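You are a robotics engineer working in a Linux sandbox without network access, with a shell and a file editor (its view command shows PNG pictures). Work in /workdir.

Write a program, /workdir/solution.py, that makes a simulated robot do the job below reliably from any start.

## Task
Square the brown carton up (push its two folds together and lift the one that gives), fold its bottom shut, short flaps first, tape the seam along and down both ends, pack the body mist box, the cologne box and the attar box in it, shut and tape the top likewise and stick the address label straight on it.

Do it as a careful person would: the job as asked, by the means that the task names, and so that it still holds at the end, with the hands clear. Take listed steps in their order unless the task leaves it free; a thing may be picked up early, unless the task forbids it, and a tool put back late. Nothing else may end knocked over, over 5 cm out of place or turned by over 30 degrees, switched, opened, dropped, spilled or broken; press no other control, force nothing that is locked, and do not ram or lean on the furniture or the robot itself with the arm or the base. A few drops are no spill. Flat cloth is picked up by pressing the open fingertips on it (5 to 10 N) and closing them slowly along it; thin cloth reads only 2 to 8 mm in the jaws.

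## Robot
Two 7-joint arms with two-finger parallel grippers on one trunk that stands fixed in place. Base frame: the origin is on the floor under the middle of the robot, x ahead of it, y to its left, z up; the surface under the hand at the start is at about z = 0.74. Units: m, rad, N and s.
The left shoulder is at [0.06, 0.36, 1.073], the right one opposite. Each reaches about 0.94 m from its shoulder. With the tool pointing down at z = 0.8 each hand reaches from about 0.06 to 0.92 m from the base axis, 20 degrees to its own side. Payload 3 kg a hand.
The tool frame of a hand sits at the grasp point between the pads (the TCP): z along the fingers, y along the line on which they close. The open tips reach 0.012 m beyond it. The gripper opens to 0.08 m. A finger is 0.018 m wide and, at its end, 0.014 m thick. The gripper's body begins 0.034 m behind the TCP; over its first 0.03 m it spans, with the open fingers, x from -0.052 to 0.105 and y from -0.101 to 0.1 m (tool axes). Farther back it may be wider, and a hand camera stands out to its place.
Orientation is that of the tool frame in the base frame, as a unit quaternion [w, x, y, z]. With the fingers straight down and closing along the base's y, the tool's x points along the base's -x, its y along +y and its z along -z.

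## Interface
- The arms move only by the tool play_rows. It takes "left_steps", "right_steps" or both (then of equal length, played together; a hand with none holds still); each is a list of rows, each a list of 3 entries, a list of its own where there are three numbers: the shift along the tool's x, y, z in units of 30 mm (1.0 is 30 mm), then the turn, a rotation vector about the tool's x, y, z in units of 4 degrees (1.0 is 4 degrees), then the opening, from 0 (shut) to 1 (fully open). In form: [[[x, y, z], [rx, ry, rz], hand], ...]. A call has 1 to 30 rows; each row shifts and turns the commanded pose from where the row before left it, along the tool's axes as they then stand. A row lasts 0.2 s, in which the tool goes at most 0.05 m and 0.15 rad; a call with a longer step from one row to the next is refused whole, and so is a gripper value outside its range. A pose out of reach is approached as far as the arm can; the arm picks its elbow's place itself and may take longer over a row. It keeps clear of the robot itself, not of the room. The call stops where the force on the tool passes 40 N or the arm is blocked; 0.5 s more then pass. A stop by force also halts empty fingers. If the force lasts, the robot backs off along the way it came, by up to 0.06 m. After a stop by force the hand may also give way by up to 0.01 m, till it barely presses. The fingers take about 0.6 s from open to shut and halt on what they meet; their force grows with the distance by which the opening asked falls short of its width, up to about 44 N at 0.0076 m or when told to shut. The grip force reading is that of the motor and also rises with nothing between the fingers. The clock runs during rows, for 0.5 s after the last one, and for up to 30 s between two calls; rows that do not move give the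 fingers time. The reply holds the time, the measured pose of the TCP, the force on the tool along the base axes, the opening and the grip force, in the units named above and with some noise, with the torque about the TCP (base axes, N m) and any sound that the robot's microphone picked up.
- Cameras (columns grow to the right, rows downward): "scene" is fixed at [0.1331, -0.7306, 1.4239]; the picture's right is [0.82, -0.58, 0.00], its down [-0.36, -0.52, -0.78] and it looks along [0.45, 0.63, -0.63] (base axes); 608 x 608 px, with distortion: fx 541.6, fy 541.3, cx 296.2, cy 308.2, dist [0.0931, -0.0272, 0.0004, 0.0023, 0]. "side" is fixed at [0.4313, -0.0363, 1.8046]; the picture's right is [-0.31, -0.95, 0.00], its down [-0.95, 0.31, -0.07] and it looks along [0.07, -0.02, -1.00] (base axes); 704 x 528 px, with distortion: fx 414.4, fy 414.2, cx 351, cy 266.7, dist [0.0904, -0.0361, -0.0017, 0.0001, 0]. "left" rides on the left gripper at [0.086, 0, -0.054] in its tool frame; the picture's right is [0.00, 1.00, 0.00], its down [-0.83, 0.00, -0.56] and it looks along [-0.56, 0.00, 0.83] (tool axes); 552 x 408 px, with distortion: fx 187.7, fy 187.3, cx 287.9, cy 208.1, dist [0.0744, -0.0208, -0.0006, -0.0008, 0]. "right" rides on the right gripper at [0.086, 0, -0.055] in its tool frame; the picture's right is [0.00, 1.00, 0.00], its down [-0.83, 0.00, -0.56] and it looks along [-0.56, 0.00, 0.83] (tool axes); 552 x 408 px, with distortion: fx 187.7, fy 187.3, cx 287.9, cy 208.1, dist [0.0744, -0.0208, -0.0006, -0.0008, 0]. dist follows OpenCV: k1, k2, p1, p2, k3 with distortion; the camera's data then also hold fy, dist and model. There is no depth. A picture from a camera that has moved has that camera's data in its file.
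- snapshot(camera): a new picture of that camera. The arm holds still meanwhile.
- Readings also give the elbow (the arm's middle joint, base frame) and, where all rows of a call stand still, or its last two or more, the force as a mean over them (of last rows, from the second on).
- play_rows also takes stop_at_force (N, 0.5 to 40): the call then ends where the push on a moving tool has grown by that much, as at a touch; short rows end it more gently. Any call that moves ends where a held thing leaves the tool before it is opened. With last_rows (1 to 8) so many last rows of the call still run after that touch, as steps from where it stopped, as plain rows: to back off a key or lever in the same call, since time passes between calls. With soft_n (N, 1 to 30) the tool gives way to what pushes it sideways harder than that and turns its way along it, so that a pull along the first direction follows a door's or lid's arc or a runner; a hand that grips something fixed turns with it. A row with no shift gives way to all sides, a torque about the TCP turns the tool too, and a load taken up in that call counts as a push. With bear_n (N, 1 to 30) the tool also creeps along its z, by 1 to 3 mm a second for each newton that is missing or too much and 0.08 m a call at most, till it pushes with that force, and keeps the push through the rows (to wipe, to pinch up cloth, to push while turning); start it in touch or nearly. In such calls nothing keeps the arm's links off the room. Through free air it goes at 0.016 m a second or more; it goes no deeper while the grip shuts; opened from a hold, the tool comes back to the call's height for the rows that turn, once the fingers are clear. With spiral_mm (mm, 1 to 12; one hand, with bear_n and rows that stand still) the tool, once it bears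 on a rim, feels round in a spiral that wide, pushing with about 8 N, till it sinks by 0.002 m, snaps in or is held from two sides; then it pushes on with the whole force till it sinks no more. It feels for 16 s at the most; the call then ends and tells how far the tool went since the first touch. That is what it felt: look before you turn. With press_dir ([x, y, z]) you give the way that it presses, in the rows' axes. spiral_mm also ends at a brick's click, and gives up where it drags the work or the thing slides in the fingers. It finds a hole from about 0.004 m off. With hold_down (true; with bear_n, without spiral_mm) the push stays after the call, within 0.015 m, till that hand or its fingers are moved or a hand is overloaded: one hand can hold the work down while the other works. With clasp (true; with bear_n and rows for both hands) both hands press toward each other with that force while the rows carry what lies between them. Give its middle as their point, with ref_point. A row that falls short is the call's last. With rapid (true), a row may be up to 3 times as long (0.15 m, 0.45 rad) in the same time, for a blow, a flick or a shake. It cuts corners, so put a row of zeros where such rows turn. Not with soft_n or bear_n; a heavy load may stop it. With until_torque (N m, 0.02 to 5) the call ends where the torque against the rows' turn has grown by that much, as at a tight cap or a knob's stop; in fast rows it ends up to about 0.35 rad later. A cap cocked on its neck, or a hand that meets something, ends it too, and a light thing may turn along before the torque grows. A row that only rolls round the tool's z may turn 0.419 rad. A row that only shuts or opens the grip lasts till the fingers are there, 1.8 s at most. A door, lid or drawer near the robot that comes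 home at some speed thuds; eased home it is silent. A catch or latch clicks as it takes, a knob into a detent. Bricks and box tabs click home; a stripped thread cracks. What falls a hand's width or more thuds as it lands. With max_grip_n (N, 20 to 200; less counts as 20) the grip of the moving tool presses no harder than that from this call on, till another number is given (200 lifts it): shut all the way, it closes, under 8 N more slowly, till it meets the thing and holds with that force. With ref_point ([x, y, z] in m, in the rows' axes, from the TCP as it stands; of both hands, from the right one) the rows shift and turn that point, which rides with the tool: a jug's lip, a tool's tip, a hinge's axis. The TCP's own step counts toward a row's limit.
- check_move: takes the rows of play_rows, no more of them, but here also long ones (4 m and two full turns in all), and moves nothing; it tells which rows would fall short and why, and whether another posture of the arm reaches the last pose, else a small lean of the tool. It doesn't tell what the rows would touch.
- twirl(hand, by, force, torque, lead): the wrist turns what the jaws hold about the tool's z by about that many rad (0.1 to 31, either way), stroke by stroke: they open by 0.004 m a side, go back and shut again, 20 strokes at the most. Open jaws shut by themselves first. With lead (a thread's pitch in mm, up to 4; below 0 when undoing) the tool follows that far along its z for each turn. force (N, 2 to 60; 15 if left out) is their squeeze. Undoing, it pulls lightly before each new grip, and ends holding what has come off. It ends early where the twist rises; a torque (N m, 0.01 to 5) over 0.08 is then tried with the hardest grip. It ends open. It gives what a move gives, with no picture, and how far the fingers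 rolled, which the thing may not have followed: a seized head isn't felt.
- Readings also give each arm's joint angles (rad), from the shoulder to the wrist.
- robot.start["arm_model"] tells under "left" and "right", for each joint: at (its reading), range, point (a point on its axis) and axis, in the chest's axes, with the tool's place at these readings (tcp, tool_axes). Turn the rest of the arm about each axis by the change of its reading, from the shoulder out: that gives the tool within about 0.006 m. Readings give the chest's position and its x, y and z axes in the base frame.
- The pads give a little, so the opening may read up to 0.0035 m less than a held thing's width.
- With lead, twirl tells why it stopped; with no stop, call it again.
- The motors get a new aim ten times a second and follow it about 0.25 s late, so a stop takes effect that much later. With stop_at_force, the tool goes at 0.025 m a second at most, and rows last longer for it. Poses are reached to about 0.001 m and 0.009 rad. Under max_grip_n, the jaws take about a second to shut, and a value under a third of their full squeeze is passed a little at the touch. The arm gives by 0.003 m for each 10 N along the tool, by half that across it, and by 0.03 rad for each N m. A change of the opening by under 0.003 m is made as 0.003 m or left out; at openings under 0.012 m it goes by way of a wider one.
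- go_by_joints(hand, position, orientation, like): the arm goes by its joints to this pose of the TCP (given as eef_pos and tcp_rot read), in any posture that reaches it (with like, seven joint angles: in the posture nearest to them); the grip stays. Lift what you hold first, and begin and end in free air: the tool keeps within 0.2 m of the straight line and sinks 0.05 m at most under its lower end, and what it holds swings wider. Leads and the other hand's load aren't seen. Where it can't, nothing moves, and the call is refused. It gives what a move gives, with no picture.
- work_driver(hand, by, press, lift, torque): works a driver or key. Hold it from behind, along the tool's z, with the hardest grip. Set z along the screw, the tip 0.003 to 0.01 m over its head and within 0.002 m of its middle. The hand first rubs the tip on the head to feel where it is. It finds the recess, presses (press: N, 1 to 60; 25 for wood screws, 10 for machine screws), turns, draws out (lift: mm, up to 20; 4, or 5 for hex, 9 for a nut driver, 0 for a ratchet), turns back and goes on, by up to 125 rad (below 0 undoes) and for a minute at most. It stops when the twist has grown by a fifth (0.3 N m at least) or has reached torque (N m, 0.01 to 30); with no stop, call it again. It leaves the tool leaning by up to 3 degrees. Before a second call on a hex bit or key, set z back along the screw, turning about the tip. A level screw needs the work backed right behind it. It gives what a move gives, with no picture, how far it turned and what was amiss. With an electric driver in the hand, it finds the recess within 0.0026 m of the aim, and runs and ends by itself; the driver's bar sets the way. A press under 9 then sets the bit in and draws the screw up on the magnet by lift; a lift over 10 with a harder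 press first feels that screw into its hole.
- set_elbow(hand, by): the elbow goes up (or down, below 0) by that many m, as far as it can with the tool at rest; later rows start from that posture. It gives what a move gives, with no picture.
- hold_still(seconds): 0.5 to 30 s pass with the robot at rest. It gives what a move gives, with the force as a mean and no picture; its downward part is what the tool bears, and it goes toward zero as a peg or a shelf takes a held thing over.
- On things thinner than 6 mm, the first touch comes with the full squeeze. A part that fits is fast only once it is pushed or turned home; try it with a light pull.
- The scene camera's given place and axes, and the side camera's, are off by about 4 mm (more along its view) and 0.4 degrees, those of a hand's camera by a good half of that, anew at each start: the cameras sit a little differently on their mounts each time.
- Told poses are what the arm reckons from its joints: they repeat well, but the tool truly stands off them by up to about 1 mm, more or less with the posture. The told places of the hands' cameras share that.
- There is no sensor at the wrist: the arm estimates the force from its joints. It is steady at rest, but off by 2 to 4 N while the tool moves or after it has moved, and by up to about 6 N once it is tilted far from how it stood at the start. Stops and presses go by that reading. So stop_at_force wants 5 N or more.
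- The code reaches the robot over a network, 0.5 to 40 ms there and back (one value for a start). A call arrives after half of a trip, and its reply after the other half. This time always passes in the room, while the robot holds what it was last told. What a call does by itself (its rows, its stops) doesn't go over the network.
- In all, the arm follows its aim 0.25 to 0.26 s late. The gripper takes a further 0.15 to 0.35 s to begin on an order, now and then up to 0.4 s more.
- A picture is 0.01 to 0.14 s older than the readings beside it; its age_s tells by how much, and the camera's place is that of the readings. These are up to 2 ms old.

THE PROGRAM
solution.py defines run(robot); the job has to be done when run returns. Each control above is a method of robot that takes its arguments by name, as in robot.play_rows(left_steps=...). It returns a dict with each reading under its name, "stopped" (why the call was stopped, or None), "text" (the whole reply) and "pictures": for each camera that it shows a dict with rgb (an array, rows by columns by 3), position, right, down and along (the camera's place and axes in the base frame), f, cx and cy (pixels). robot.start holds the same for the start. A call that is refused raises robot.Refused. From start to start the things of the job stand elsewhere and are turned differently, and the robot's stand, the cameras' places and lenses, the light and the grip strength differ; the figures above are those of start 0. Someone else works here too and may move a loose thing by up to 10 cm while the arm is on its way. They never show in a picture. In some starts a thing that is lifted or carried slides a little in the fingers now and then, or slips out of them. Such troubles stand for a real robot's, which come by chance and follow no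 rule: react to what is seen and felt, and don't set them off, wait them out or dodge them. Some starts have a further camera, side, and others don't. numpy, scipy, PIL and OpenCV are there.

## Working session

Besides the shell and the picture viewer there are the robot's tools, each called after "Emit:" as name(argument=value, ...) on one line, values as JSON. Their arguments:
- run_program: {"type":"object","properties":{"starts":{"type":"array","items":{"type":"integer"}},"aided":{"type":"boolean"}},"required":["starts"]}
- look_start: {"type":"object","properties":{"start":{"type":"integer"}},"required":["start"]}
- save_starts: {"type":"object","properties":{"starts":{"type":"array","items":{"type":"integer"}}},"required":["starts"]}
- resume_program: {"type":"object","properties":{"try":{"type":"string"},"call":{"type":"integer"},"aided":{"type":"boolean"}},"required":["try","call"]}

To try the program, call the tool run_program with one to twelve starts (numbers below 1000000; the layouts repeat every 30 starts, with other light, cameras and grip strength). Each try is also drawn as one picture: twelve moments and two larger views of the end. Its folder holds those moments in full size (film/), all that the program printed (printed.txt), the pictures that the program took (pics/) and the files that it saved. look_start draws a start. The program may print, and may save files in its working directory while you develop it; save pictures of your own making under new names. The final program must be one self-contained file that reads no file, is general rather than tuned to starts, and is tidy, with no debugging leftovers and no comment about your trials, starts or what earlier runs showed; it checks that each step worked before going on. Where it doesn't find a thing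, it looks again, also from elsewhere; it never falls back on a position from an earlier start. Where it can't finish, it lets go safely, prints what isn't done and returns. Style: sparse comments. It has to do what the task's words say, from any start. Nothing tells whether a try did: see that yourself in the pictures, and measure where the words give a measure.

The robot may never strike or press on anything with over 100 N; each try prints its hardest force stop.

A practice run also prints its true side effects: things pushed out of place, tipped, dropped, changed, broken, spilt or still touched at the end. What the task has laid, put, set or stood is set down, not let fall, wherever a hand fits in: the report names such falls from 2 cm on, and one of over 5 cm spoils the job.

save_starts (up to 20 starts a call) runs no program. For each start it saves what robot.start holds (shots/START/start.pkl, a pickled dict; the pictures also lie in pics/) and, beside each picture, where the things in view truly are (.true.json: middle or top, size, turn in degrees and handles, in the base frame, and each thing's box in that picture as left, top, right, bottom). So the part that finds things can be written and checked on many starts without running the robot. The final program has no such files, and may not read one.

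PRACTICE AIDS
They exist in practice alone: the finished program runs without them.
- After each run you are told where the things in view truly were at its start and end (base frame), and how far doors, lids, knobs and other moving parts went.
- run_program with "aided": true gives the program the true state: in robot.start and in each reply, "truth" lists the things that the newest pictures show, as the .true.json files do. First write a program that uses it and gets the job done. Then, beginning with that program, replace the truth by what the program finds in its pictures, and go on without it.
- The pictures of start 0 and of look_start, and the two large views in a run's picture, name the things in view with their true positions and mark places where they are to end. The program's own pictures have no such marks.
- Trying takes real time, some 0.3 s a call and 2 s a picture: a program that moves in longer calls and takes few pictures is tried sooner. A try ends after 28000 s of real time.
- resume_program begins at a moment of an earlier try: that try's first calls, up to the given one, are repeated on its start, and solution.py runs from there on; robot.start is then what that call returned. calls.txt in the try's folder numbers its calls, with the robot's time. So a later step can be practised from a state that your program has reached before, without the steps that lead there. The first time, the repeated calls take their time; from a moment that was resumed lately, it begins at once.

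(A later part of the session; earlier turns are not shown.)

```bash
cd /workdir && cat src/j_job.py
```

```text
# ---------------------------------------------------------------- the job

def need(condition, trouble):
    if not condition:
        raise Failed(trouble)


class Roller:
    """Leads the gun's roller over the carton with a steady push, and learns from the push where both truly are."""

    def __init__(self, arms, carton):
        self.arms, self.carton = arms, carton
        self.offsets, self.doubt = np.zeros(3), np.diag([0.004, 0.003, 0.003]) ** 2
        self.idle = None

    @staticmethod
    def effect(slope):
        """How the roller's offset along and across the gun, and the carton's along the seam, move the one on the other."""
        return vec((cos(slope), sin(slope), -1), (0, 0, 0), (sin(slope), -cos(slope), 0))

    @staticmethod
    def give(facing, slope):
        return 0.00022 + 0.03 * (0.179 * sin(slope + 10 - facing)) ** 2

    def hand(self, point, depth):
        return self.carton @ pose(-self.effect(point[3]) @ self.offsets) @ rolling(*point, depth)

    def learn(self, point, excess):
        row = vec(cos(point[2]), 0, sin(point[2])) @ self.effect(point[3])
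        gain = self.doubt @ row / (row @ self.doubt @ row + (0.0003 + 2 * self.give(*point[2:])) ** 2)
        self.offsets += gain * excess
        self.doubt += 0.0007 ** 2 * np.eye(3) - np.outer(gain, row @ self.doubt)

    def touch(self, point, force=7):
        clear, give = self.hand(point, -0.012), self.give(*point[2:])
        self.arms.reach(right=self.hand(point, -0.025), level=self.carton[2, 3] + 0.24)
        self.arms.move(right=clear, speed=0.05, rest=3)
        self.idle = self.arms.force(R)
        depth = self.arms.press({R: clear}, {R: self.carton[:3, 0]}, force, give, reach=0.02, first=0.008)[R]
        self.learn(point, 0.012 + force * give - depth)

    def roll(self, points, force):
        heard = ""
        for point in points:
            give = self.give(*point[2:])
            for _ in range(4):
                self.arms.move(right=self.hand(point, force * give), speed=0.05, spin=0.25, rest=2)
                heard += self.arms.heard
                if "snap" in heard:
                    return heard
                push = (self.idle - self.arms.force(R)) @ self.carton[:3, :3] @ vec(cos(point[2]), 0, sin(point[2]))
                self.learn(point, (push - force) * give - 0.001 * (push < 2))
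                if push > 0.5 * force:
                    break
            need(self.arms.width(R) > 0.015, "the tape gun slipped")
        return heard


class Job:
    def __init__(self, robot):
        self.arms = Arms(robot)
        self.scene = Scene(self.arms)
        self.loose, self.loads = list(BOXES), {}
        self.stands, self.rooms = {}, {}
        self.middle, self.upright = None, False

    def steps(self):
        return [("finding the things", self.look), ("squaring the carton up", self.erect),
                ("folding the short bottom flaps", self.fold_short), ("shutting and taping the bottom", self.shut),
                ("turning the carton over", self.turn_over), ("opening the top", self.splay),
                *(("packing the " + name, self.pack) for name in BOXES),
                ("folding the short top flaps", self.fold_short), ("shutting and taping the top", self.shut),
                ("sticking the label on", self.stick_label)]

    def attempt(self, step, tries=3):
        for left in reversed(range(tries)):
            try:
                return step()
            except Failed:
                self.let_go()
                if not left:
                    raise

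    def let_go(self):
        """Takes the hands off the work and puts back what they hold."""
        arms = self.arms
        arms.move(**{h: arms.aim[h] @ shift(z=-0.02 * (h not in self.loads)) for h in HANDS}, speed=0.04)
        arms.rise(*HANDS, level=1.12)
        for hand in list(self.loads):
            self.put(hand, self.loads[hand])
        arms.rest(*HANDS)

    # ------------------------------------------------------------ room to work

    def look(self):
        scene = self.scene
        scene.survey(["tape gun", "label", "leaflet", "flat carton", *BOXES])
        self.middle = flat_pose(max(0.45, scene.near + 0.12), 0, TABLE + 0.26, -90)
        for stage, beside in ("bottom", None), ("erect", "bottom"), ("top", "bottom"), ("pack", "top"), ("turned", "pack"):
            rim, yaws, keys, body = STAGES[stage]
            frames = scene.stands(rim, yaws)
            scores = scene.rate(frames, keys, body)
            if stage == "top":
                at_label = moved(scene.places["label"] @ vec(shift(0.05), pose()) @ LABEL_GRIP, hand_shape(0.04))
                scores = np.minimum(scores, [clearance(at_label, carton_blocks(t, SPLAYED)[:1]) / 0.02 for t in frames])
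            stand = choose(frames, scores, self.stands.get(beside, self.middle))
            way = scene.way(stand, self.stands[beside], carton_shape(rim)) if stage in ("erect", "pack", "turned") else stand
            self.stands[stage] = stand
            self.rooms[stage] = np.vstack([room_for(stand, keys), moved(stand, body), moved(way, carton_shape(rim))])

    def settle(self, stage):
        """Carries the open carton by its long flaps, just over the table, to where the stage is worked."""
        arms, scene, goal = self.arms, self.scene, self.stands[stage]
        for _ in range(4):
            scene.measure_carton()
            self.make_room()
            if gap(scene.carton, goal)[0] < 0.012 and gap(scene.carton, goal)[1] < rad(4):
                return
            way = scene.way(scene.carton, goal, carton_shape(goal[2, 3]))
            arms.reach(*scene.carton @ pinching(0), grip=0.07)
            arms.grip(HANDS, 0, 20)
            arms.both([t @ pinching(0.008) for t in way] + [goal @ pinching(0)], speed=0.08, spin=0.5, rest=1)
            arms.grip(HANDS, 0.06)
            scene.carton, scene.flaps[2:] = goal, 0
        raise Failed("the carton could not be carried to its place")

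    def make_room(self):
        """Moves aside the boxes that are in the way, or that the hand could not take for packing."""
        scene = self.scene
        room, later = np.vstack(list(self.rooms.values())), carton_blocks(self.stands["pack"], SPLAYED)
        for _ in range(6):
            todo = [name for name in self.loose if clearance(room, [(scene.places[name] @ shift(z=BOX[2]), BOX)]) < 0.015
                    or self.best_grip(name, PACKING_GRIPS, scene.blocks(name, "flat carton") + later)[0] < 0.6]
            if not todo:
                return
            name = max(self.loose, key=lambda n: min(0.5, self.best_grip(n, PARKING_GRIPS)[0]) + 0.45 * (n in todo))
            grip = self.take_box(name, PARKING_GRIPS)
            scene.places[name] = scene.parking(name, grip, room, later)
            self.put(L, scene.places[name] @ grip)

    # ------------------------------------------------------------ taking and putting

    def hover(self, name, hands_at, level=HIGH):
        """Goes over a thing, and follows it until a look from there agrees with the look before."""
        scene = self.scene
        for _ in range(5):
            place = scene.places[name]
            goals = hands_at(place)
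            close = all(gap(t, self.arms.aim[h])[0] < 0.03 for h, t in goals.items())
            self.arms.reach(**goals, level=0 if close else level, grip=0.08)
            if not scene.see(name, scene.shoot(*goals), within=0.13):
                scene.survey([name], list(goals))
            elif gap(place, scene.places[name])[0] < 0.008 and abs(wrap(yaw_of(inv(place) @ scene.places[name]), 180)) < 6:
                return scene.places[name]
        raise Failed(f"the {name} was not found where it was")

    def best_grip(self, name, grips, blocks=None):
        frames = self.scene.places[name] @ grips
        scores = self.scene.rate(frames, AT_BOX, blocks=blocks or self.scene.around_box(name))
        best = (np.minimum(scores, 0.7) - 0.004 * np.arange(len(grips)) + 0.05 * (frames[:, 1, 0] - frames[:, 0, 0])).argmax()
        return scores[best], grips[best]

    def take(self, hand, goal, opening, width, force):
        arms = self.arms
        arms.move(**{hand: [above(goal, z) for z in (0.07, 0.05, 0.035, 0.02, 0.01, 0)]}, grip=opening, speed=0.15, rest=1)
        arms.grip([hand], max(0, width - 0.022), force)
        need(abs(arms.width(hand) - width) < 0.005, "the fingers missed what they were to take")
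        self.loads[hand] = goal
        arms.move(**{hand: above(goal, 0.015)}, speed=0.04, rest=2)
        self.check_load(hand, width)

    def check_load(self, hand, width):
        if self.arms.width(hand) < width - 0.007:
            del self.loads[hand]
            raise Failed("a thing slipped out of the fingers")

    def take_box(self, name, grips):
        self.hover(name, lambda place: {L: above(place @ self.best_grip(name, grips)[1], 0.12)})
        grip = self.best_grip(name, grips)[1]
        self.take(L, self.scene.places[name] @ grip, 0.07, 2 * BOX[1], 20)
        return grip

    def put(self, hand, goal):
        arms = self.arms
        arms.reach(**{hand: above(goal, 0.012)}, level=HIGH if self.scene.carton is not None else TABLE + 0.15)
        arms.move(**{hand: above(goal, -0.001)}, speed=0.02, rest=1)
        arms.grip([hand], arms.width(hand) + 0.02)
        del self.loads[hand]
        arms.rise(hand, level=TABLE + 0.15)

    # ------------------------------------------------------------ squaring up

    def look_at_flat(self):
        def hands_at(place):
            middle = place[:3, 3]
            return {h: viewing(np.clip(middle + (-0.04, 0.17 * SIDE[h], 0.36), (0.38, -9, 0), (0.62, 9, 9)),
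                               middle + (0.03, 0.03 * SIDE[h], 0), X) for h in HANDS}
        return self.hover("flat carton", hands_at)

    def lay_out(self):
        """Slides the flat carton to where both folds can be reached."""
        arms, scene = self.arms, self.scene
        frames = vec(*(flat_pose(scene.near + x, y, TABLE, yaw)
                       for x, y, yaw in grid((0.1, 0.125, 0.15, 0.18, 0.22), np.arange(-0.25, 0.11, 0.04), (-100, -90, -80))))
        for _ in range(4):
            start = goal = self.look_at_flat()
            scores, score = scene.rate(frames, SQUEEZING, RISING_SHAPE), scene.rate(start, SQUEEZING, RISING_SHAPE)[0]
            if score < 0.5 * scores.max() or abs(yaw_of(start) + 92) > 16:
                goal = choose(frames, scores, start)
            way = scene.way(start, goal, FLAT_SHAPE)
            self.rooms["flat"] = np.vstack([room_for(goal, SQUEEZING), moved(start if goal is start else way, FLAT_SHAPE)])
            before = arms.last["clock"]
            self.make_room()
            if goal is start:
                return start if arms.last["clock"] == before else self.look_at_flat()
            aside = max((0, 0.03, -0.03, 0.06, -0.06), key=lambda y: scene.rate(vec(start, goal) @ shift(y=y), DRAGGING).min())
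            over = dict(zip(HANDS, start @ shift(y=aside) @ dragging(0.02)))
            arms.reach(**over, grip=0.07, level=TABLE + 0.15)
            arms.press(over, {L: -Z, R: -Z}, 8, 0.0003, first=0.009)
            hold = inv(start) @ vec(arms.aim[L], arms.aim[R])
            arms.both([t @ hold for t in way[1:]], speed=0.06, spin=0.4, rest=1)
            scene.places["flat carton"] = goal
        raise Failed("the flat carton could not be slid clear")

    def erect(self):
        arms, scene = self.arms, self.scene
        flat = self.lay_out()
        arms.reach(*flat @ at_folds(0.014), grip=0.05, level=TABLE + 0.15)
        arms.both(flat @ at_folds(0), speed=0.02, rest=2)
        arms.both([flat @ lifting_fold(angle) for angle in range(5, 26, 5)], speed=0.04, rest=2)
        ends = [apply(t, (-0.009, 0, TIP)) for t in lifting_fold(25)]
        slope = deg(math.asin(unit(ends[1] - ends[0])[2]))
        low = flat @ pose((ends[0] + ends[1]) / 2, rot(Y, -slope))
        frames = [above(low, z) for z in (0.025, 0.05, 0.075)]
        frames += [blend(frames[-1], self.middle, min(1, f)) for f in np.arange(1, 13) / 5]
        angles = np.interp(range(15), (0, 7, 14), (28, 55, 100))
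        tilts = [(np.interp(a, (25, 55, 100), (8 - slope, 20, 90)), np.interp(a, (25, 55, 100), (20 + slope, 30, 90))) for a in angles]
        del scene.places["flat carton"], self.rooms["flat"]
        arms.both([frame @ between_folds(a, tilt) for frame, a, tilt in zip(frames, angles, tilts)] + [
            self.middle @ between_folds(OVERBEND)], speed=0.08, spin=0.5)
        line = self.stands["erect"] @ FOLD_LINE
        frames = [self.middle @ turn(X, -roll) for roll in range(10, 91, 10)]
        frames += [blend(frames[-1], above(line, 0.1), f) for f in (0.25, 0.5, 0.75, 1)] + [above(line, 0.02)]
        arms.both([frame @ between_folds(OVERBEND) for frame in frames], speed=0.08, spin=0.5)
        arms.both([line @ between_folds(OVERBEND), line @ between_folds(60, gap_width=0.02)], speed=0.04)
        scene.carton = self.stands["erect"]
        self.withdraw(turn(X, -90) @ between_folds(90, gap_width=0.1))

    def withdraw(self, pair):
        """Level hands turn down again only where they point across their forearms, lest a wrist lock."""
        self.arms.reach(*above(self.middle, 0.11) @ pair, level=TABLE + 0.37)
        self.arms.rest(*HANDS)

    # ------------------------------------------------------------ folding and taping

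    def fold_short(self):
        arms, scene = self.arms, self.scene
        scene.measure_carton()
        way = [(-0.02, 0.045), (0.028, 0.032), (0.028, 0), (0.024, -0.02 if self.upright else -0.024), (0.02, 0.1)]
        way = [scene.carton @ pushing(*point, tilt=20 * self.upright)
               for point in [(-0.08, 0.02), (-0.06, 0.02), (-0.045, 0.028)] * self.upright + way]
        arms.reach(*way[0], grip=0.08)
        arms.both(way[1:-1], speed=0.04, rest=10)
        arms.both(way[-1], speed=0.1)
        scene.flaps[:2], scene.skew = 80, 0.0
        if self.upright:
            arms.reach(*scene.carton @ raising(-65), grip=0.06)
            arms.both([scene.carton @ raising(angle) for angle in range(-55, 16, 10)], speed=0.04, rest=10)
            arms.both([scene.carton @ raising(angle) for angle in (0, -15, -30, -45)], speed=0.06)
            scene.flaps[2:] = -10

    def shut(self):
        arms, scene = self.arms, self.scene
        stage = "top" if self.upright else "bottom"
        self.settle(stage)
        self.fold_long()
        scene.measure_carton([R])
        self.tape()
        arms.rest(*HANDS)

    def fold_long(self):
        arms, scene = self.arms, self.scene
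        carton = scene.carton
        level = carton[2, 3] + 0.12

        def edge(out, first, last):
            return [carton @ on_edge(out, angle) for angle in np.linspace(first, last, 2 + int(abs(last - first) / 12))]

        near, far = np.minimum(scene.flaps[2:], 0) - 12
        arms.reach(carton @ ON_SHORT_FLAPS, carton @ shift(y=0.05, z=0.03) @ on_edge(Y, far), grip=0.08)
        arms.move(right=carton @ on_edge(Y, far), speed=0.08)
        arms.move(right=edge(Y, far, 56), speed=0.035, rest=1)
        arms.move([above(arms.aim[L], 0.03), above(carton @ shift(y=-0.03) @ ON_SHORT_FLAPS, 0.11)], speed=0.1)
        arms.reach(carton @ shift(y=-0.02) @ on_edge(-Y, near), level=level)
        arms.move(right=edge(Y, 56, 88), speed=0.035)
        arms.move(edge(-Y, near, 28), speed=0.035, rest=2)
        arms.move(right=edge(Y, 88, 40) + [carton @ shift(y=0.06, z=0.05) @ on_edge(Y, 40)], speed=0.08)
        arms.move(edge(-Y, 28, 88), speed=0.035, rest=15)
        arms.move(edge(-Y, 88, 40), speed=0.08)
        arms.rest(R)
        arms.reach(above(carton @ ON_SEAM, 0.055), level=level)
        arms.play({L: [(above(carton @ ON_SEAM, z), np.interp(z, (0.005, 0.045), (0.045, 0.08))) for z in np.linspace(0.05, 0, 13)]})
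        scene.flaps[:] = 90
        self.hold(carton @ ON_SEAM, 20)

    def hold(self, start, force):
        """The left hand, which already bears on the flaps, goes down until it holds the carton with that force."""
        for depth in np.arange(0.002, 0.0125, 0.0015):
            self.arms.move(above(start, -depth), speed=0.02, rest=2)
            if self.arms.force(L)[2] > force - 3:
                return
        raise Failed("the hand did not come down on the flaps")

    def tape(self):
        arms, carton = self.arms, self.scene.carton
        place = self.hover("tape gun", lambda at: {R: above(at @ GUN_GRIP, 0.16)})
        self.take(R, place @ GUN_GRIP, 0.06, 0.022, 200)
        roller = Roller(arms, carton)
        roller.touch(UP_FIRST_END[0])
        heard = roller.roll(UP_FIRST_END, 8)
        arms.move(above(arms.aim[L], 0.04), speed=0.05)
        arms.travel(carton @ shift(y=-0.03, z=0.05) @ BESIDE_SEAM, grip=0.08)
        heard += roller.roll(ALONG_SEAM, 10)
        need("rip" in heard, "the gun gave no tape")
        arms.move([above(carton @ BESIDE_SEAM, 0.015), carton @ BESIDE_SEAM], speed=0.05)
        self.hold(carton @ BESIDE_SEAM, 18)
        heard = roller.roll(DOWN_SECOND_END + CUTTING, 7)
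        arms.move(right=pose(carton[:3, 0] * 0.04) @ arms.aim[R], speed=0.05)
        need("snap" in heard, "the tape was not cut")
        arms.move(above(arms.aim[L], 0.1), above(arms.aim[R], 0.1), speed=0.12)
        self.put(R, self.loads[R])

    # ------------------------------------------------------------ packing

    def turn_over(self):
        arms, scene = self.arms, self.scene
        scene.measure_carton()
        start = scene.carton @ DIAGONAL
        end = self.stands["turned"] @ TURNED_DIAGONAL
        arms.reach(*above(self.middle, 0.11) @ clasping(0.1, 76), grip=0.036)
        arms.reach(*start @ clasping(0.025, 76))
        depth = arms.press(dict(zip(HANDS, start @ clasping(0.006, 76))), {L: start[:3, 0], R: -start[:3, 0]}, 10, 0.0004, first=0.006)
        width = 0.006 - (depth[L] + depth[R]) / 2
        frames = [blend(above(start, 0.11), self.middle, f) for f in np.linspace(0, 1, 5)]
        frames += [self.middle @ turn(X, -spin) for spin in range(20, 181, 20)]
        frames += [blend(frames[-1], above(end, 0.11), f) for f in (0.25, 0.5, 0.75, 1)]
        arms.both([above(start, 0.043) @ clasping(width, 76), *(frame @ clasping(width, 90) for frame in frames),
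                   above(end, 0.025) @ clasping(width, 104)], speed=0.08, spin=0.55)
        arms.both(end @ clasping(width, 104), speed=0.025, rest=2)
        arms.both(above(end, 0.002) @ clasping(0.025, 104), speed=0.04)
        scene.carton, scene.flaps[:], self.upright = self.stands["turned"], 0, True
        del self.rooms["bottom"]
        self.withdraw(turn(X, 180) @ clasping(0.1, 104))

    def splay(self):
        arms, scene = self.arms, self.scene
        self.settle("pack")
        for axis, most in (Y, -80), (X, -98):
            arms.reach(*scene.carton @ splaying(axis, 16), grip=0.04, level=TABLE + 0.25)
            arms.both([scene.carton @ splaying(axis, angle) for angle in np.linspace(0, most, 9)], speed=0.04, rest=5)
            arms.both([scene.carton @ splaying(axis, angle) for angle in np.linspace(most, 0.35 * most, 4)], speed=0.06)
        scene.flaps[:] = SPLAYED
        scene.measure_carton()
        arms.rest(*HANDS)

    def pack(self):
        arms, scene = self.arms, self.scene
        name = self.loose[0]
        goal = scene.carton @ BOX_PLACES[-len(self.loose)]
        self.take_box(name, PACKING_GRIPS)
        arms.reach(above(goal, 0.16))
        self.check_load(L, 2 * BOX[1])
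        arms.move(above(goal, 0.02), speed=0.1)
        arms.move(goal, speed=0.03, rest=2)
        arms.grip([L], 0.062)
        del self.loads[L], scene.places[name], self.loose[0]
        arms.rise(L)

    # ------------------------------------------------------------ the label

    def stick_label(self):
        arms, scene = self.arms, self.scene
        scene.measure_carton()
        arms.rest(L)
        carton = scene.carton
        place = self.hover("label", lambda at: {R: at @ pose((0.02, -0.03, FEEDER + 0.13), axes(-Z, -Y))})
        arms.reach(right=place @ shift(0.05) @ LABEL_GRIP, grip=0.04, level=TABLE + 0.22)
        arms.move(right=place @ LABEL_GRIP, speed=0.04, rest=1)
        arms.move(right=above(place @ LABEL_GRIP, 0.006), speed=0.006, grip=0, max_grip_n=20, rest=3)
        arms.move(right=[place @ shift(x, -0.002, z) @ LABEL_GRIP for x, z in ((0, 0.012), (0.003, 0.03), (0.008, 0.1))], speed=0.03)
        arms.reach(carton @ shift(y=-0.02, z=0.09) @ ON_LABEL, carton @ labelling(0.03), level=TABLE + 0.22)
        arms.move(right=carton @ labelling(0.0005), speed=0.03, rest=2)
        arms.move(above(carton @ ON_LABEL, 0.01), grip=0.03, speed=0.08)
        arms.press({L: above(carton @ ON_LABEL, 0.004)}, {L: -Z}, 5, 0.0004, first=0.003)
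        arms.move(right=carton @ labelling(0.004), grip=0.008, rest=5)
        arms.move(right=[carton @ labelling(0.002, 0.012), carton @ labelling(0.002, 0.04)], speed=0.025)
        arms.move(above(arms.aim[L], 0.07), carton @ labelling(0.05, 0.06), speed=0.06)
        arms.rest(*HANDS)
        scene.measure_carton()


def run(robot):
    job = Job(robot)
    steps = job.steps()
    for k, (_, step) in enumerate(steps):
        try:
            job.attempt(step)
        except (Failed, robot.Refused) as trouble:
            print(f"Stopped: {trouble}. Not done: " + "; ".join(name for name, _ in steps[k:]) + ".")
            return
    job.arms.rest(*HANDS)
```

```bash
cd /workdir && cat src/a_base.py src/b_kin.py src/c_arms.py
```

```text
import itertools
import math

import cv2
import numpy as np
from scipy import ndimage, optimize
from scipy.spatial.transform import Rotation

L, R = HANDS = "left", "right"
SIDE = {L: 1, R: -1}
X, Y, Z = np.eye(3)
rad, deg = math.radians, math.degrees


class Failed(Exception):
    pass


# ---------------------------------------------------------------- geometry

def sin(degrees):
    return math.sin(rad(degrees))


def cos(degrees):
    return math.cos(rad(degrees))


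def vec(*a):
    return np.array(a, float)


def unit(v):
    v = np.asarray(v, float)
    return v / np.linalg.norm(v)


def wrap(a, period=360.0):
    return (a + period / 2) % period - period / 2


def rot(axis, degrees):
    return Rotation.from_rotvec(unit(axis) * rad(degrees)).as_matrix()


def pose(p=(0, 0, 0), r=None):
    t = np.eye(4)
    t[:3, 3] = p
    if r is not None:
        t[:3, :3] = r
    return t


def shift(x=0.0, y=0.0, z=0.0):
    return pose((x, y, z))


def above(t, height):
    return shift(z=height) @ t


def turn(axis, degrees, about=(0, 0, 0)):
    r = rot(axis, degrees)
    return pose(np.asarray(about, float) - r @ np.asarray(about, float), r)


def flat_pose(x, y, z, yaw):
    return pose((x, y, z), rot(Z, yaw))


def inv(t):
    return pose(-t[:3, :3].T @ t[:3, 3], t[:3, :3].T)


def apply(t, p):
    return np.asarray(p, float) @ t[:3, :3].T + t[:3, 3]


def yaw_of(t):
    return deg(math.atan2(t[1, 0], t[0, 0]))


def axes(z, x):
    z = unit(z)
    x = unit(np.asarray(x, float) - np.dot(x, z) * z)
    return np.column_stack([x, np.cross(z, x), z])


def turn_between(a, b):
    return Rotation.from_matrix(a[:3, :3].T @ b[:3, :3]).as_rotvec()


def blend(a, b, f):
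    r = a[:3, :3] @ Rotation.from_rotvec(turn_between(a, b) * f).as_matrix()
    return pose(a[:3, 3] + (b[:3, 3] - a[:3, 3]) * f, r)


def gap(a, b):
    return np.linalg.norm(a[:3, 3] - b[:3, 3]), np.linalg.norm(turn_between(a, b))


def down(yaw):
    """Fingers down; at yaw 0 the camera is on the robot's side of them."""
    return rot(Z, yaw) @ axes(-Z, -X)


def leaning(about_x, about_y, yaw):
    return Rotation.from_rotvec(np.radians([about_x, about_y, 0])).as_matrix() @ down(yaw)


def lean_and_yaw(t, near):
    axis = np.cross(-Z, t[:3, 2])
    size = np.linalg.norm(axis)
    lean = axis[:2] / max(size, 1e-9) * deg(math.atan2(size, -t[2, 2]))
    upright = (leaning(*lean, 0) @ down(0).T).T @ t[:3, :3]
    return np.append(lean, near + wrap(yaw_of(upright) + 180 - near))


# ---------------------------------------------------------------- reach and clearance

EASY = vec(0.2, 0.0, 0.2, 2.2, 0.0, 1.2, -0.8)
EASE = vec(0.5, 0.5, 0.5, 0.25, 0.15, 0.25, 0)
GIRTH = 0.115


class Chain:
    """One arm's joints, from the model that the robot tells. Works on many poses at once."""

    def __init__(self, model, chest):
        self.at = np.array(model["at"])
        self.low, self.high = np.array(model["range"]).T
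        self.points = np.array(model["point"]) + chest
        self.axes = np.array([unit(a) for a in model["axis"]])
        self.tool = pose(np.add(model["tcp"], chest), Rotation.from_matrix(np.array(model["tool_axes"]).T).as_matrix())

    def forward(self, joints):
        """The tool's places and axes, and each joint's point and axis."""
        r, p = np.tile(np.eye(3), (len(joints), 1, 1)), np.zeros((len(joints), 3))
        points, directions = [], []
        for point, axis, angles in zip(self.points, self.axes, (joints - self.at).T):
            points.append(r @ point + p)
            directions.append(r @ axis)
            r = r @ Rotation.from_rotvec(np.outer(angles, axis)).as_matrix()
            p = points[-1] - r @ point
        return r @ self.tool[:3, 3] + p, r @ self.tool[:3, :3], np.stack(points, 1), np.stack(directions, 1)

    def postures(self, goals, near=None):
        """Joint angles for the poses, comfortable or near to given ones, and their margins (below 0: out of reach)."""
        goals = np.reshape(goals, (-1, 4, 4))
        q = np.tile(EASY, (len(goals), 1)) if near is None else np.array(near)
        for k in range(24):
            p, r, points, directions = self.forward(q)
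            error = np.hstack([goals[:, :3, 3] - p, np.cross(r[:, :, 2], goals[:, :3, 2])])
            columns = np.concatenate([np.cross(directions, p[:, None] - points), directions], 2)
            free = (EASY - q) * EASE * (k < 18 and near is None)
            wanted = error - np.einsum("nji,nj->ni", columns, free)
            weights = np.linalg.solve(columns.transpose(0, 2, 1) @ columns + 1e-3 * np.eye(6), wanted[..., None])
            step = (columns @ weights)[..., 0] + free
            q += step / np.maximum(1, np.abs(step).max(1, keepdims=True) / 0.4)
            q[:, :6] = np.clip(q, self.low, self.high)[:, :6]
        p, r, _, directions = self.forward(q)
        sine = (np.cross(r[:, :, 0], goals[:, :3, 0]) * directions[:, 6]).sum(1)
        twist = np.arctan2(sine, (r[:, :, 0] * goals[:, :3, 0]).sum(1))
        q[:, 6] = EASY[6] + wrap(q[:, 6] + twist - EASY[6], 2 * math.pi)
        bent = np.minimum(q[:, 3] - 0.8, q[:, 5] + 0.15)
        margin = np.minimum(np.minimum(q - self.low, self.high - q).min(1), bent)
        return q, margin - 10 * np.linalg.norm(error, axis=1)

    def links(self, joints):
        """Points inside the hand (the first four), the wrist, the forearm and the elbow, which are all about GIRTH thick."""
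        p, r, points, directions = self.forward(joints)
        wrist, along = points[:, 5], directions[:, 4]
        forearm = along * ((points[:, 3] - wrist) * along).sum(1, keepdims=True)
        return np.stack([p + r @ (0, y, z) for y, z in ((-0.04, -0.1), (0.04, -0.1), (0, -0.15), (0, -0.21))] + [
            wrist + directions[:, 5] * d for d in (-0.055, 0.055)] + [wrist + forearm * f for f in (0.2, 0.4, 0.6, 0.8, 1)] + [
            points[:, 3] + directions[:, 3] * d for d in (-0.055, 0.055)], 1)


def grid(*ticks):
    return np.array(list(itertools.product(*ticks)), float)


def balls(points, radius):
    return np.column_stack([points, np.full(len(points), radius)])


def moved(frames, shape):
    return np.vstack([np.column_stack([apply(t, shape[:, :3]), shape[:, 3]]) for t in np.reshape(frames, (-1, 4, 4))])


def hand_shape(opening):
    finger = opening / 2 + 0.007
    return np.vstack([
        balls(grid([0], [-finger, finger], [0.004, -0.012, -0.028]), 0.01),
        balls(grid([-0.011, 0.011], np.linspace(-0.091, 0.091, 11), [-0.044]), 0.01),
        balls(grid([0], np.linspace(-0.075, 0.075, 5), [-0.075]), 0.028),
        balls([(-0.034, 0, -0.064), (0.097, 0, -0.067)], 0.024),
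        balls(grid([0], [0], [-0.14, -0.21]), 0.065)])


def clearance(shape, blocks):
    """The least distance between balls and blocks, each given as its middle's pose and its half size."""
    least = 1.0
    for frame, half in blocks:
        q = np.abs(apply(inv(frame), shape[:, :3])) - half
        least = min(least, (np.linalg.norm(np.maximum(q, 0), axis=1) + np.minimum(q.max(1), 0) - shape[:, 3]).min())
    return least


# ---------------------------------------------------------------- arms

HIGH = 1.05


class Arms:
    """Turns poses in the base frame into rows and keeps track of what was commanded."""

    def __init__(self, robot):
        self.robot = robot
        self.last = robot.start
        self.chains = {h: Chain(robot.start["arm_model"][h], robot.start["chest position"]) for h in HANDS}
        self.aim = {h: self.measured(h) for h in HANDS}
        self.opening = {h: min(0.08, self.width(h)) for h in HANDS}
        self.jolted = set()
        self.heard = ""

    def measured(self, hand):
        w, x, y, z = self.last[hand + "_tcp_rot"]
        return pose(self.last[hand + "_eef_pos"], Rotation.from_quat([x, y, z, w]).as_matrix())

    def width(self, hand):
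        return self.last[hand + "_grip_width"]

    def force(self, hand):
        return np.array(self.last[hand + "_wrist_force"])

    def joints(self, hand):
        return np.array(self.last[hand + "_joint angles"])

    def play(self, steps, **options):
        """steps: for each hand a list of (pose, opening), one for each row."""
        count = len(next(iter(steps.values())))
        size = math.ceil(count / math.ceil(count / 30))
        self.heard = ""
        for first in range(0, count, size):
            rows = {}
            for hand, path in steps.items():
                at, rows[hand + "_steps"] = self.aim[hand], []
                for t, opening in path[first:first + size]:
                    move = at[:3, :3].T @ (t[:3, 3] - at[:3, 3]) / 0.03
                    spin = np.degrees(turn_between(at, t)) / 4
                    rows[hand + "_steps"].append([move.tolist(), spin.tolist(), min(1.0, float(opening) / 0.08)])
                    at = t
                self.aim[hand], self.opening[hand] = at, opening
            self.last = self.robot.play_rows(**rows, **options)
            self.heard += " ".join(line for line in self.last["text"].splitlines() if line.startswith("heard"))
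            self.check(steps)

    def check(self, hands):
        why = self.last["stopped"]
        if not why and any(d > 0.02 or a > 0.15 for d, a in (gap(self.aim[h], self.measured(h)) for h in hands)):
            why = "a pose was out of reach"
        if why:
            self.aim.update({h: self.measured(h) for h in hands})
            self.jolted.update(hands)
            raise Failed(why)

    def move(self, left=None, right=None, speed=0.22, spin=0.7, grip=None, rest=0, **options):
        """Goes through one pose or a list of poses with either hand or both in step."""
        paths = {h: np.reshape(p, (-1, 4, 4)) for h, p in ((L, left), (R, right)) if p is not None}
        opening = {h: self.opening[h] if grip is None else grip for h in paths}
        at = {h: self.aim[h] for h in paths}
        steps = {h: [] for h in paths}
        for k in range(max(map(len, paths.values()))):
            to = {h: p[min(k, len(p) - 1)] for h, p in paths.items()}
            need = max(max(d / speed, a / spin) for d, a in (gap(at[h], to[h]) for h in paths))
            count = max(1, math.ceil(need / 0.2 - 1e-6))
            for h in paths:
                steps[h] += [(blend(at[h], to[h], (i + 1) / count), opening[h]) for i in range(count)]
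            at = to
        for h in paths:
            steps[h] += steps[h][-1:] * rest
        self.play(steps, **options)

    def both(self, pairs, **options):
        self.move(*np.swapaxes(np.reshape(pairs, (-1, 2, 4, 4)), 0, 1), **options)

    def swing(self, hand, goal):
        """A straight way to the goal that turns the wrist the way round that keeps it within its range."""
        at, chain = self.aim[hand], self.chains[hand]
        start = lean_and_yaw(at, 0)
        end = lean_and_yaw(goal, start[2])
        ways = [[pose(at[:3, 3] + (goal[:3, 3] - at[:3, 3]) * f, leaning(*(start + (e - start) * f)))
                 for f in np.linspace(0, 1, 9)] for e in (end, end - Z * math.copysign(360, end[2] - start[2]))]
        twists = np.unwrap(chain.postures(ways)[0][:, 6].reshape(2, -1))
        twists = twists[:, -1] - twists[:, 0] + self.joints(hand)[6]
        return ways[np.abs(twists - EASY[6]).argmin()]

    def travel(self, left=None, right=None, speed=0.22, spin=0.7, **options):
        """Goes through free air."""
        ways = {h: self.swing(h, goal) for h, goal in ((L, left), (R, right)) if goal is not None}
        need = max(max(d / speed, a / spin) for way in ways.values() for d, a in map(gap, way, way[1:]))
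        stages = np.linspace(0, 8, math.ceil(8 * need / 0.2 + 1e-3) + 1)[1:] - 1e-9
        self.move(**{h: [blend(way[int(s)], way[int(s) + 1], s % 1) for s in stages] for h, way in ways.items()},
                  speed=speed * 1.02, spin=spin * 1.02, **options)
        for hand in self.jolted & set(ways):
            self.aim[hand] = self.measured(hand)
            self.jolted.remove(hand)
        for hand in ways:
            self.unwind(hand)

    def rise(self, *hands, level=HIGH):
        low = {h: above(self.aim[h], level - self.aim[h][2, 3]) for h in hands if self.aim[h][2, 3] < level - 0.01}
        if low:
            self.move(**low, speed=0.18)

    def reach(self, left=None, right=None, level=HIGH, **options):
        """Goes up, across and down to the poses, slowly at the end."""
        goals = {h: t for h, t in ((L, left), (R, right)) if t is not None}
        self.rise(*goals, level=level)
        self.travel(**{h: above(t, max(0, level - t[2, 3])) for h, t in goals.items()}, **options)
        drop = max(level - t[2, 3] for t in goals.values())
        if drop > 0:
            heights = [z for z in (0.035, 0.02, 0.01) if z < drop] + [0]
            self.move(**{h: [blend(t, self.aim[h], z / drop) for z in heights] for h, t in goals.items()}, speed=0.15)

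    def rest(self, *hands):
        other = [self.aim[h][1, 3] for h in HANDS if h not in hands]
        self.reach(**{h: pose((0.48, SIDE[h] * (0.33 + max(SIDE[h] * y for y in [0] + other)), 1.1), down(-45 * SIDE[h]))
                      for h in hands})
        for hand in hands:
            self.unwind(hand, freely=True)

    def grip(self, hands, opening, force=200):
        self.move(**{h: self.aim[h] for h in hands}, grip=opening, rest=5, max_grip_n=force)

    def press(self, starts, towards, force, give, reach=0.012, first=0.0):
        """From poses just clear of a thing, the hands go on until each pushes with that force. Returns how far.

        give is how far a hand yields for each newton; the first step is `first` longer.
        """
        self.move(**starts, speed=0.05, rest=2)
        idle = {h: self.force(h) for h in starts}
        depth = {h: first + 0.6 * force * give for h in starts}
        for _ in range(10):
            self.move(**{h: pose(towards[h] * depth[h]) @ starts[h] for h in starts}, speed=0.015, rest=2)
            missing = {h: force - (idle[h] - self.force(h)) @ towards[h] for h in starts}
            if all(-0.5 * force < m < 0.2 * force for m in missing.values()):
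                break
            depth = {h: depth[h] + 0.8 * missing[h] * give for h in starts}
            if max(depth.values()) > first + force * give + reach:
                raise Failed("a hand met nothing where it was to press")
        return depth

    def unwind(self, hand, freely=False):
        """Brings a twisted arm back to its comfortable posture; unless freely, in steps that hardly move the hand."""
        t, chain, now = self.aim[hand], self.chains[hand], self.joints(hand)
        easy = chain.postures(t)[0][0]
        count = round(np.abs(easy - now).max() / 0.5)
        if not count:
            return
        way, margins = chain.postures([t] * (count + 1), np.linspace(now, easy, count + 1))
        if np.abs(np.diff(way, axis=0)).max() > 0.9 or margins[1:].min() < 0:
            way = [now, easy] if freely else []
        x, y, z, w = Rotation.from_matrix(t[:3, :3]).as_quat()
        for joints in way[1:]:
            try:
                self.last = self.robot.go_by_joints(hand=hand, position=t[:3, 3].tolist(), orientation=[w, x, y, z],
                                                    like=joints.tolist())
            except self.robot.Refused:
                return
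            self.check([hand])
```

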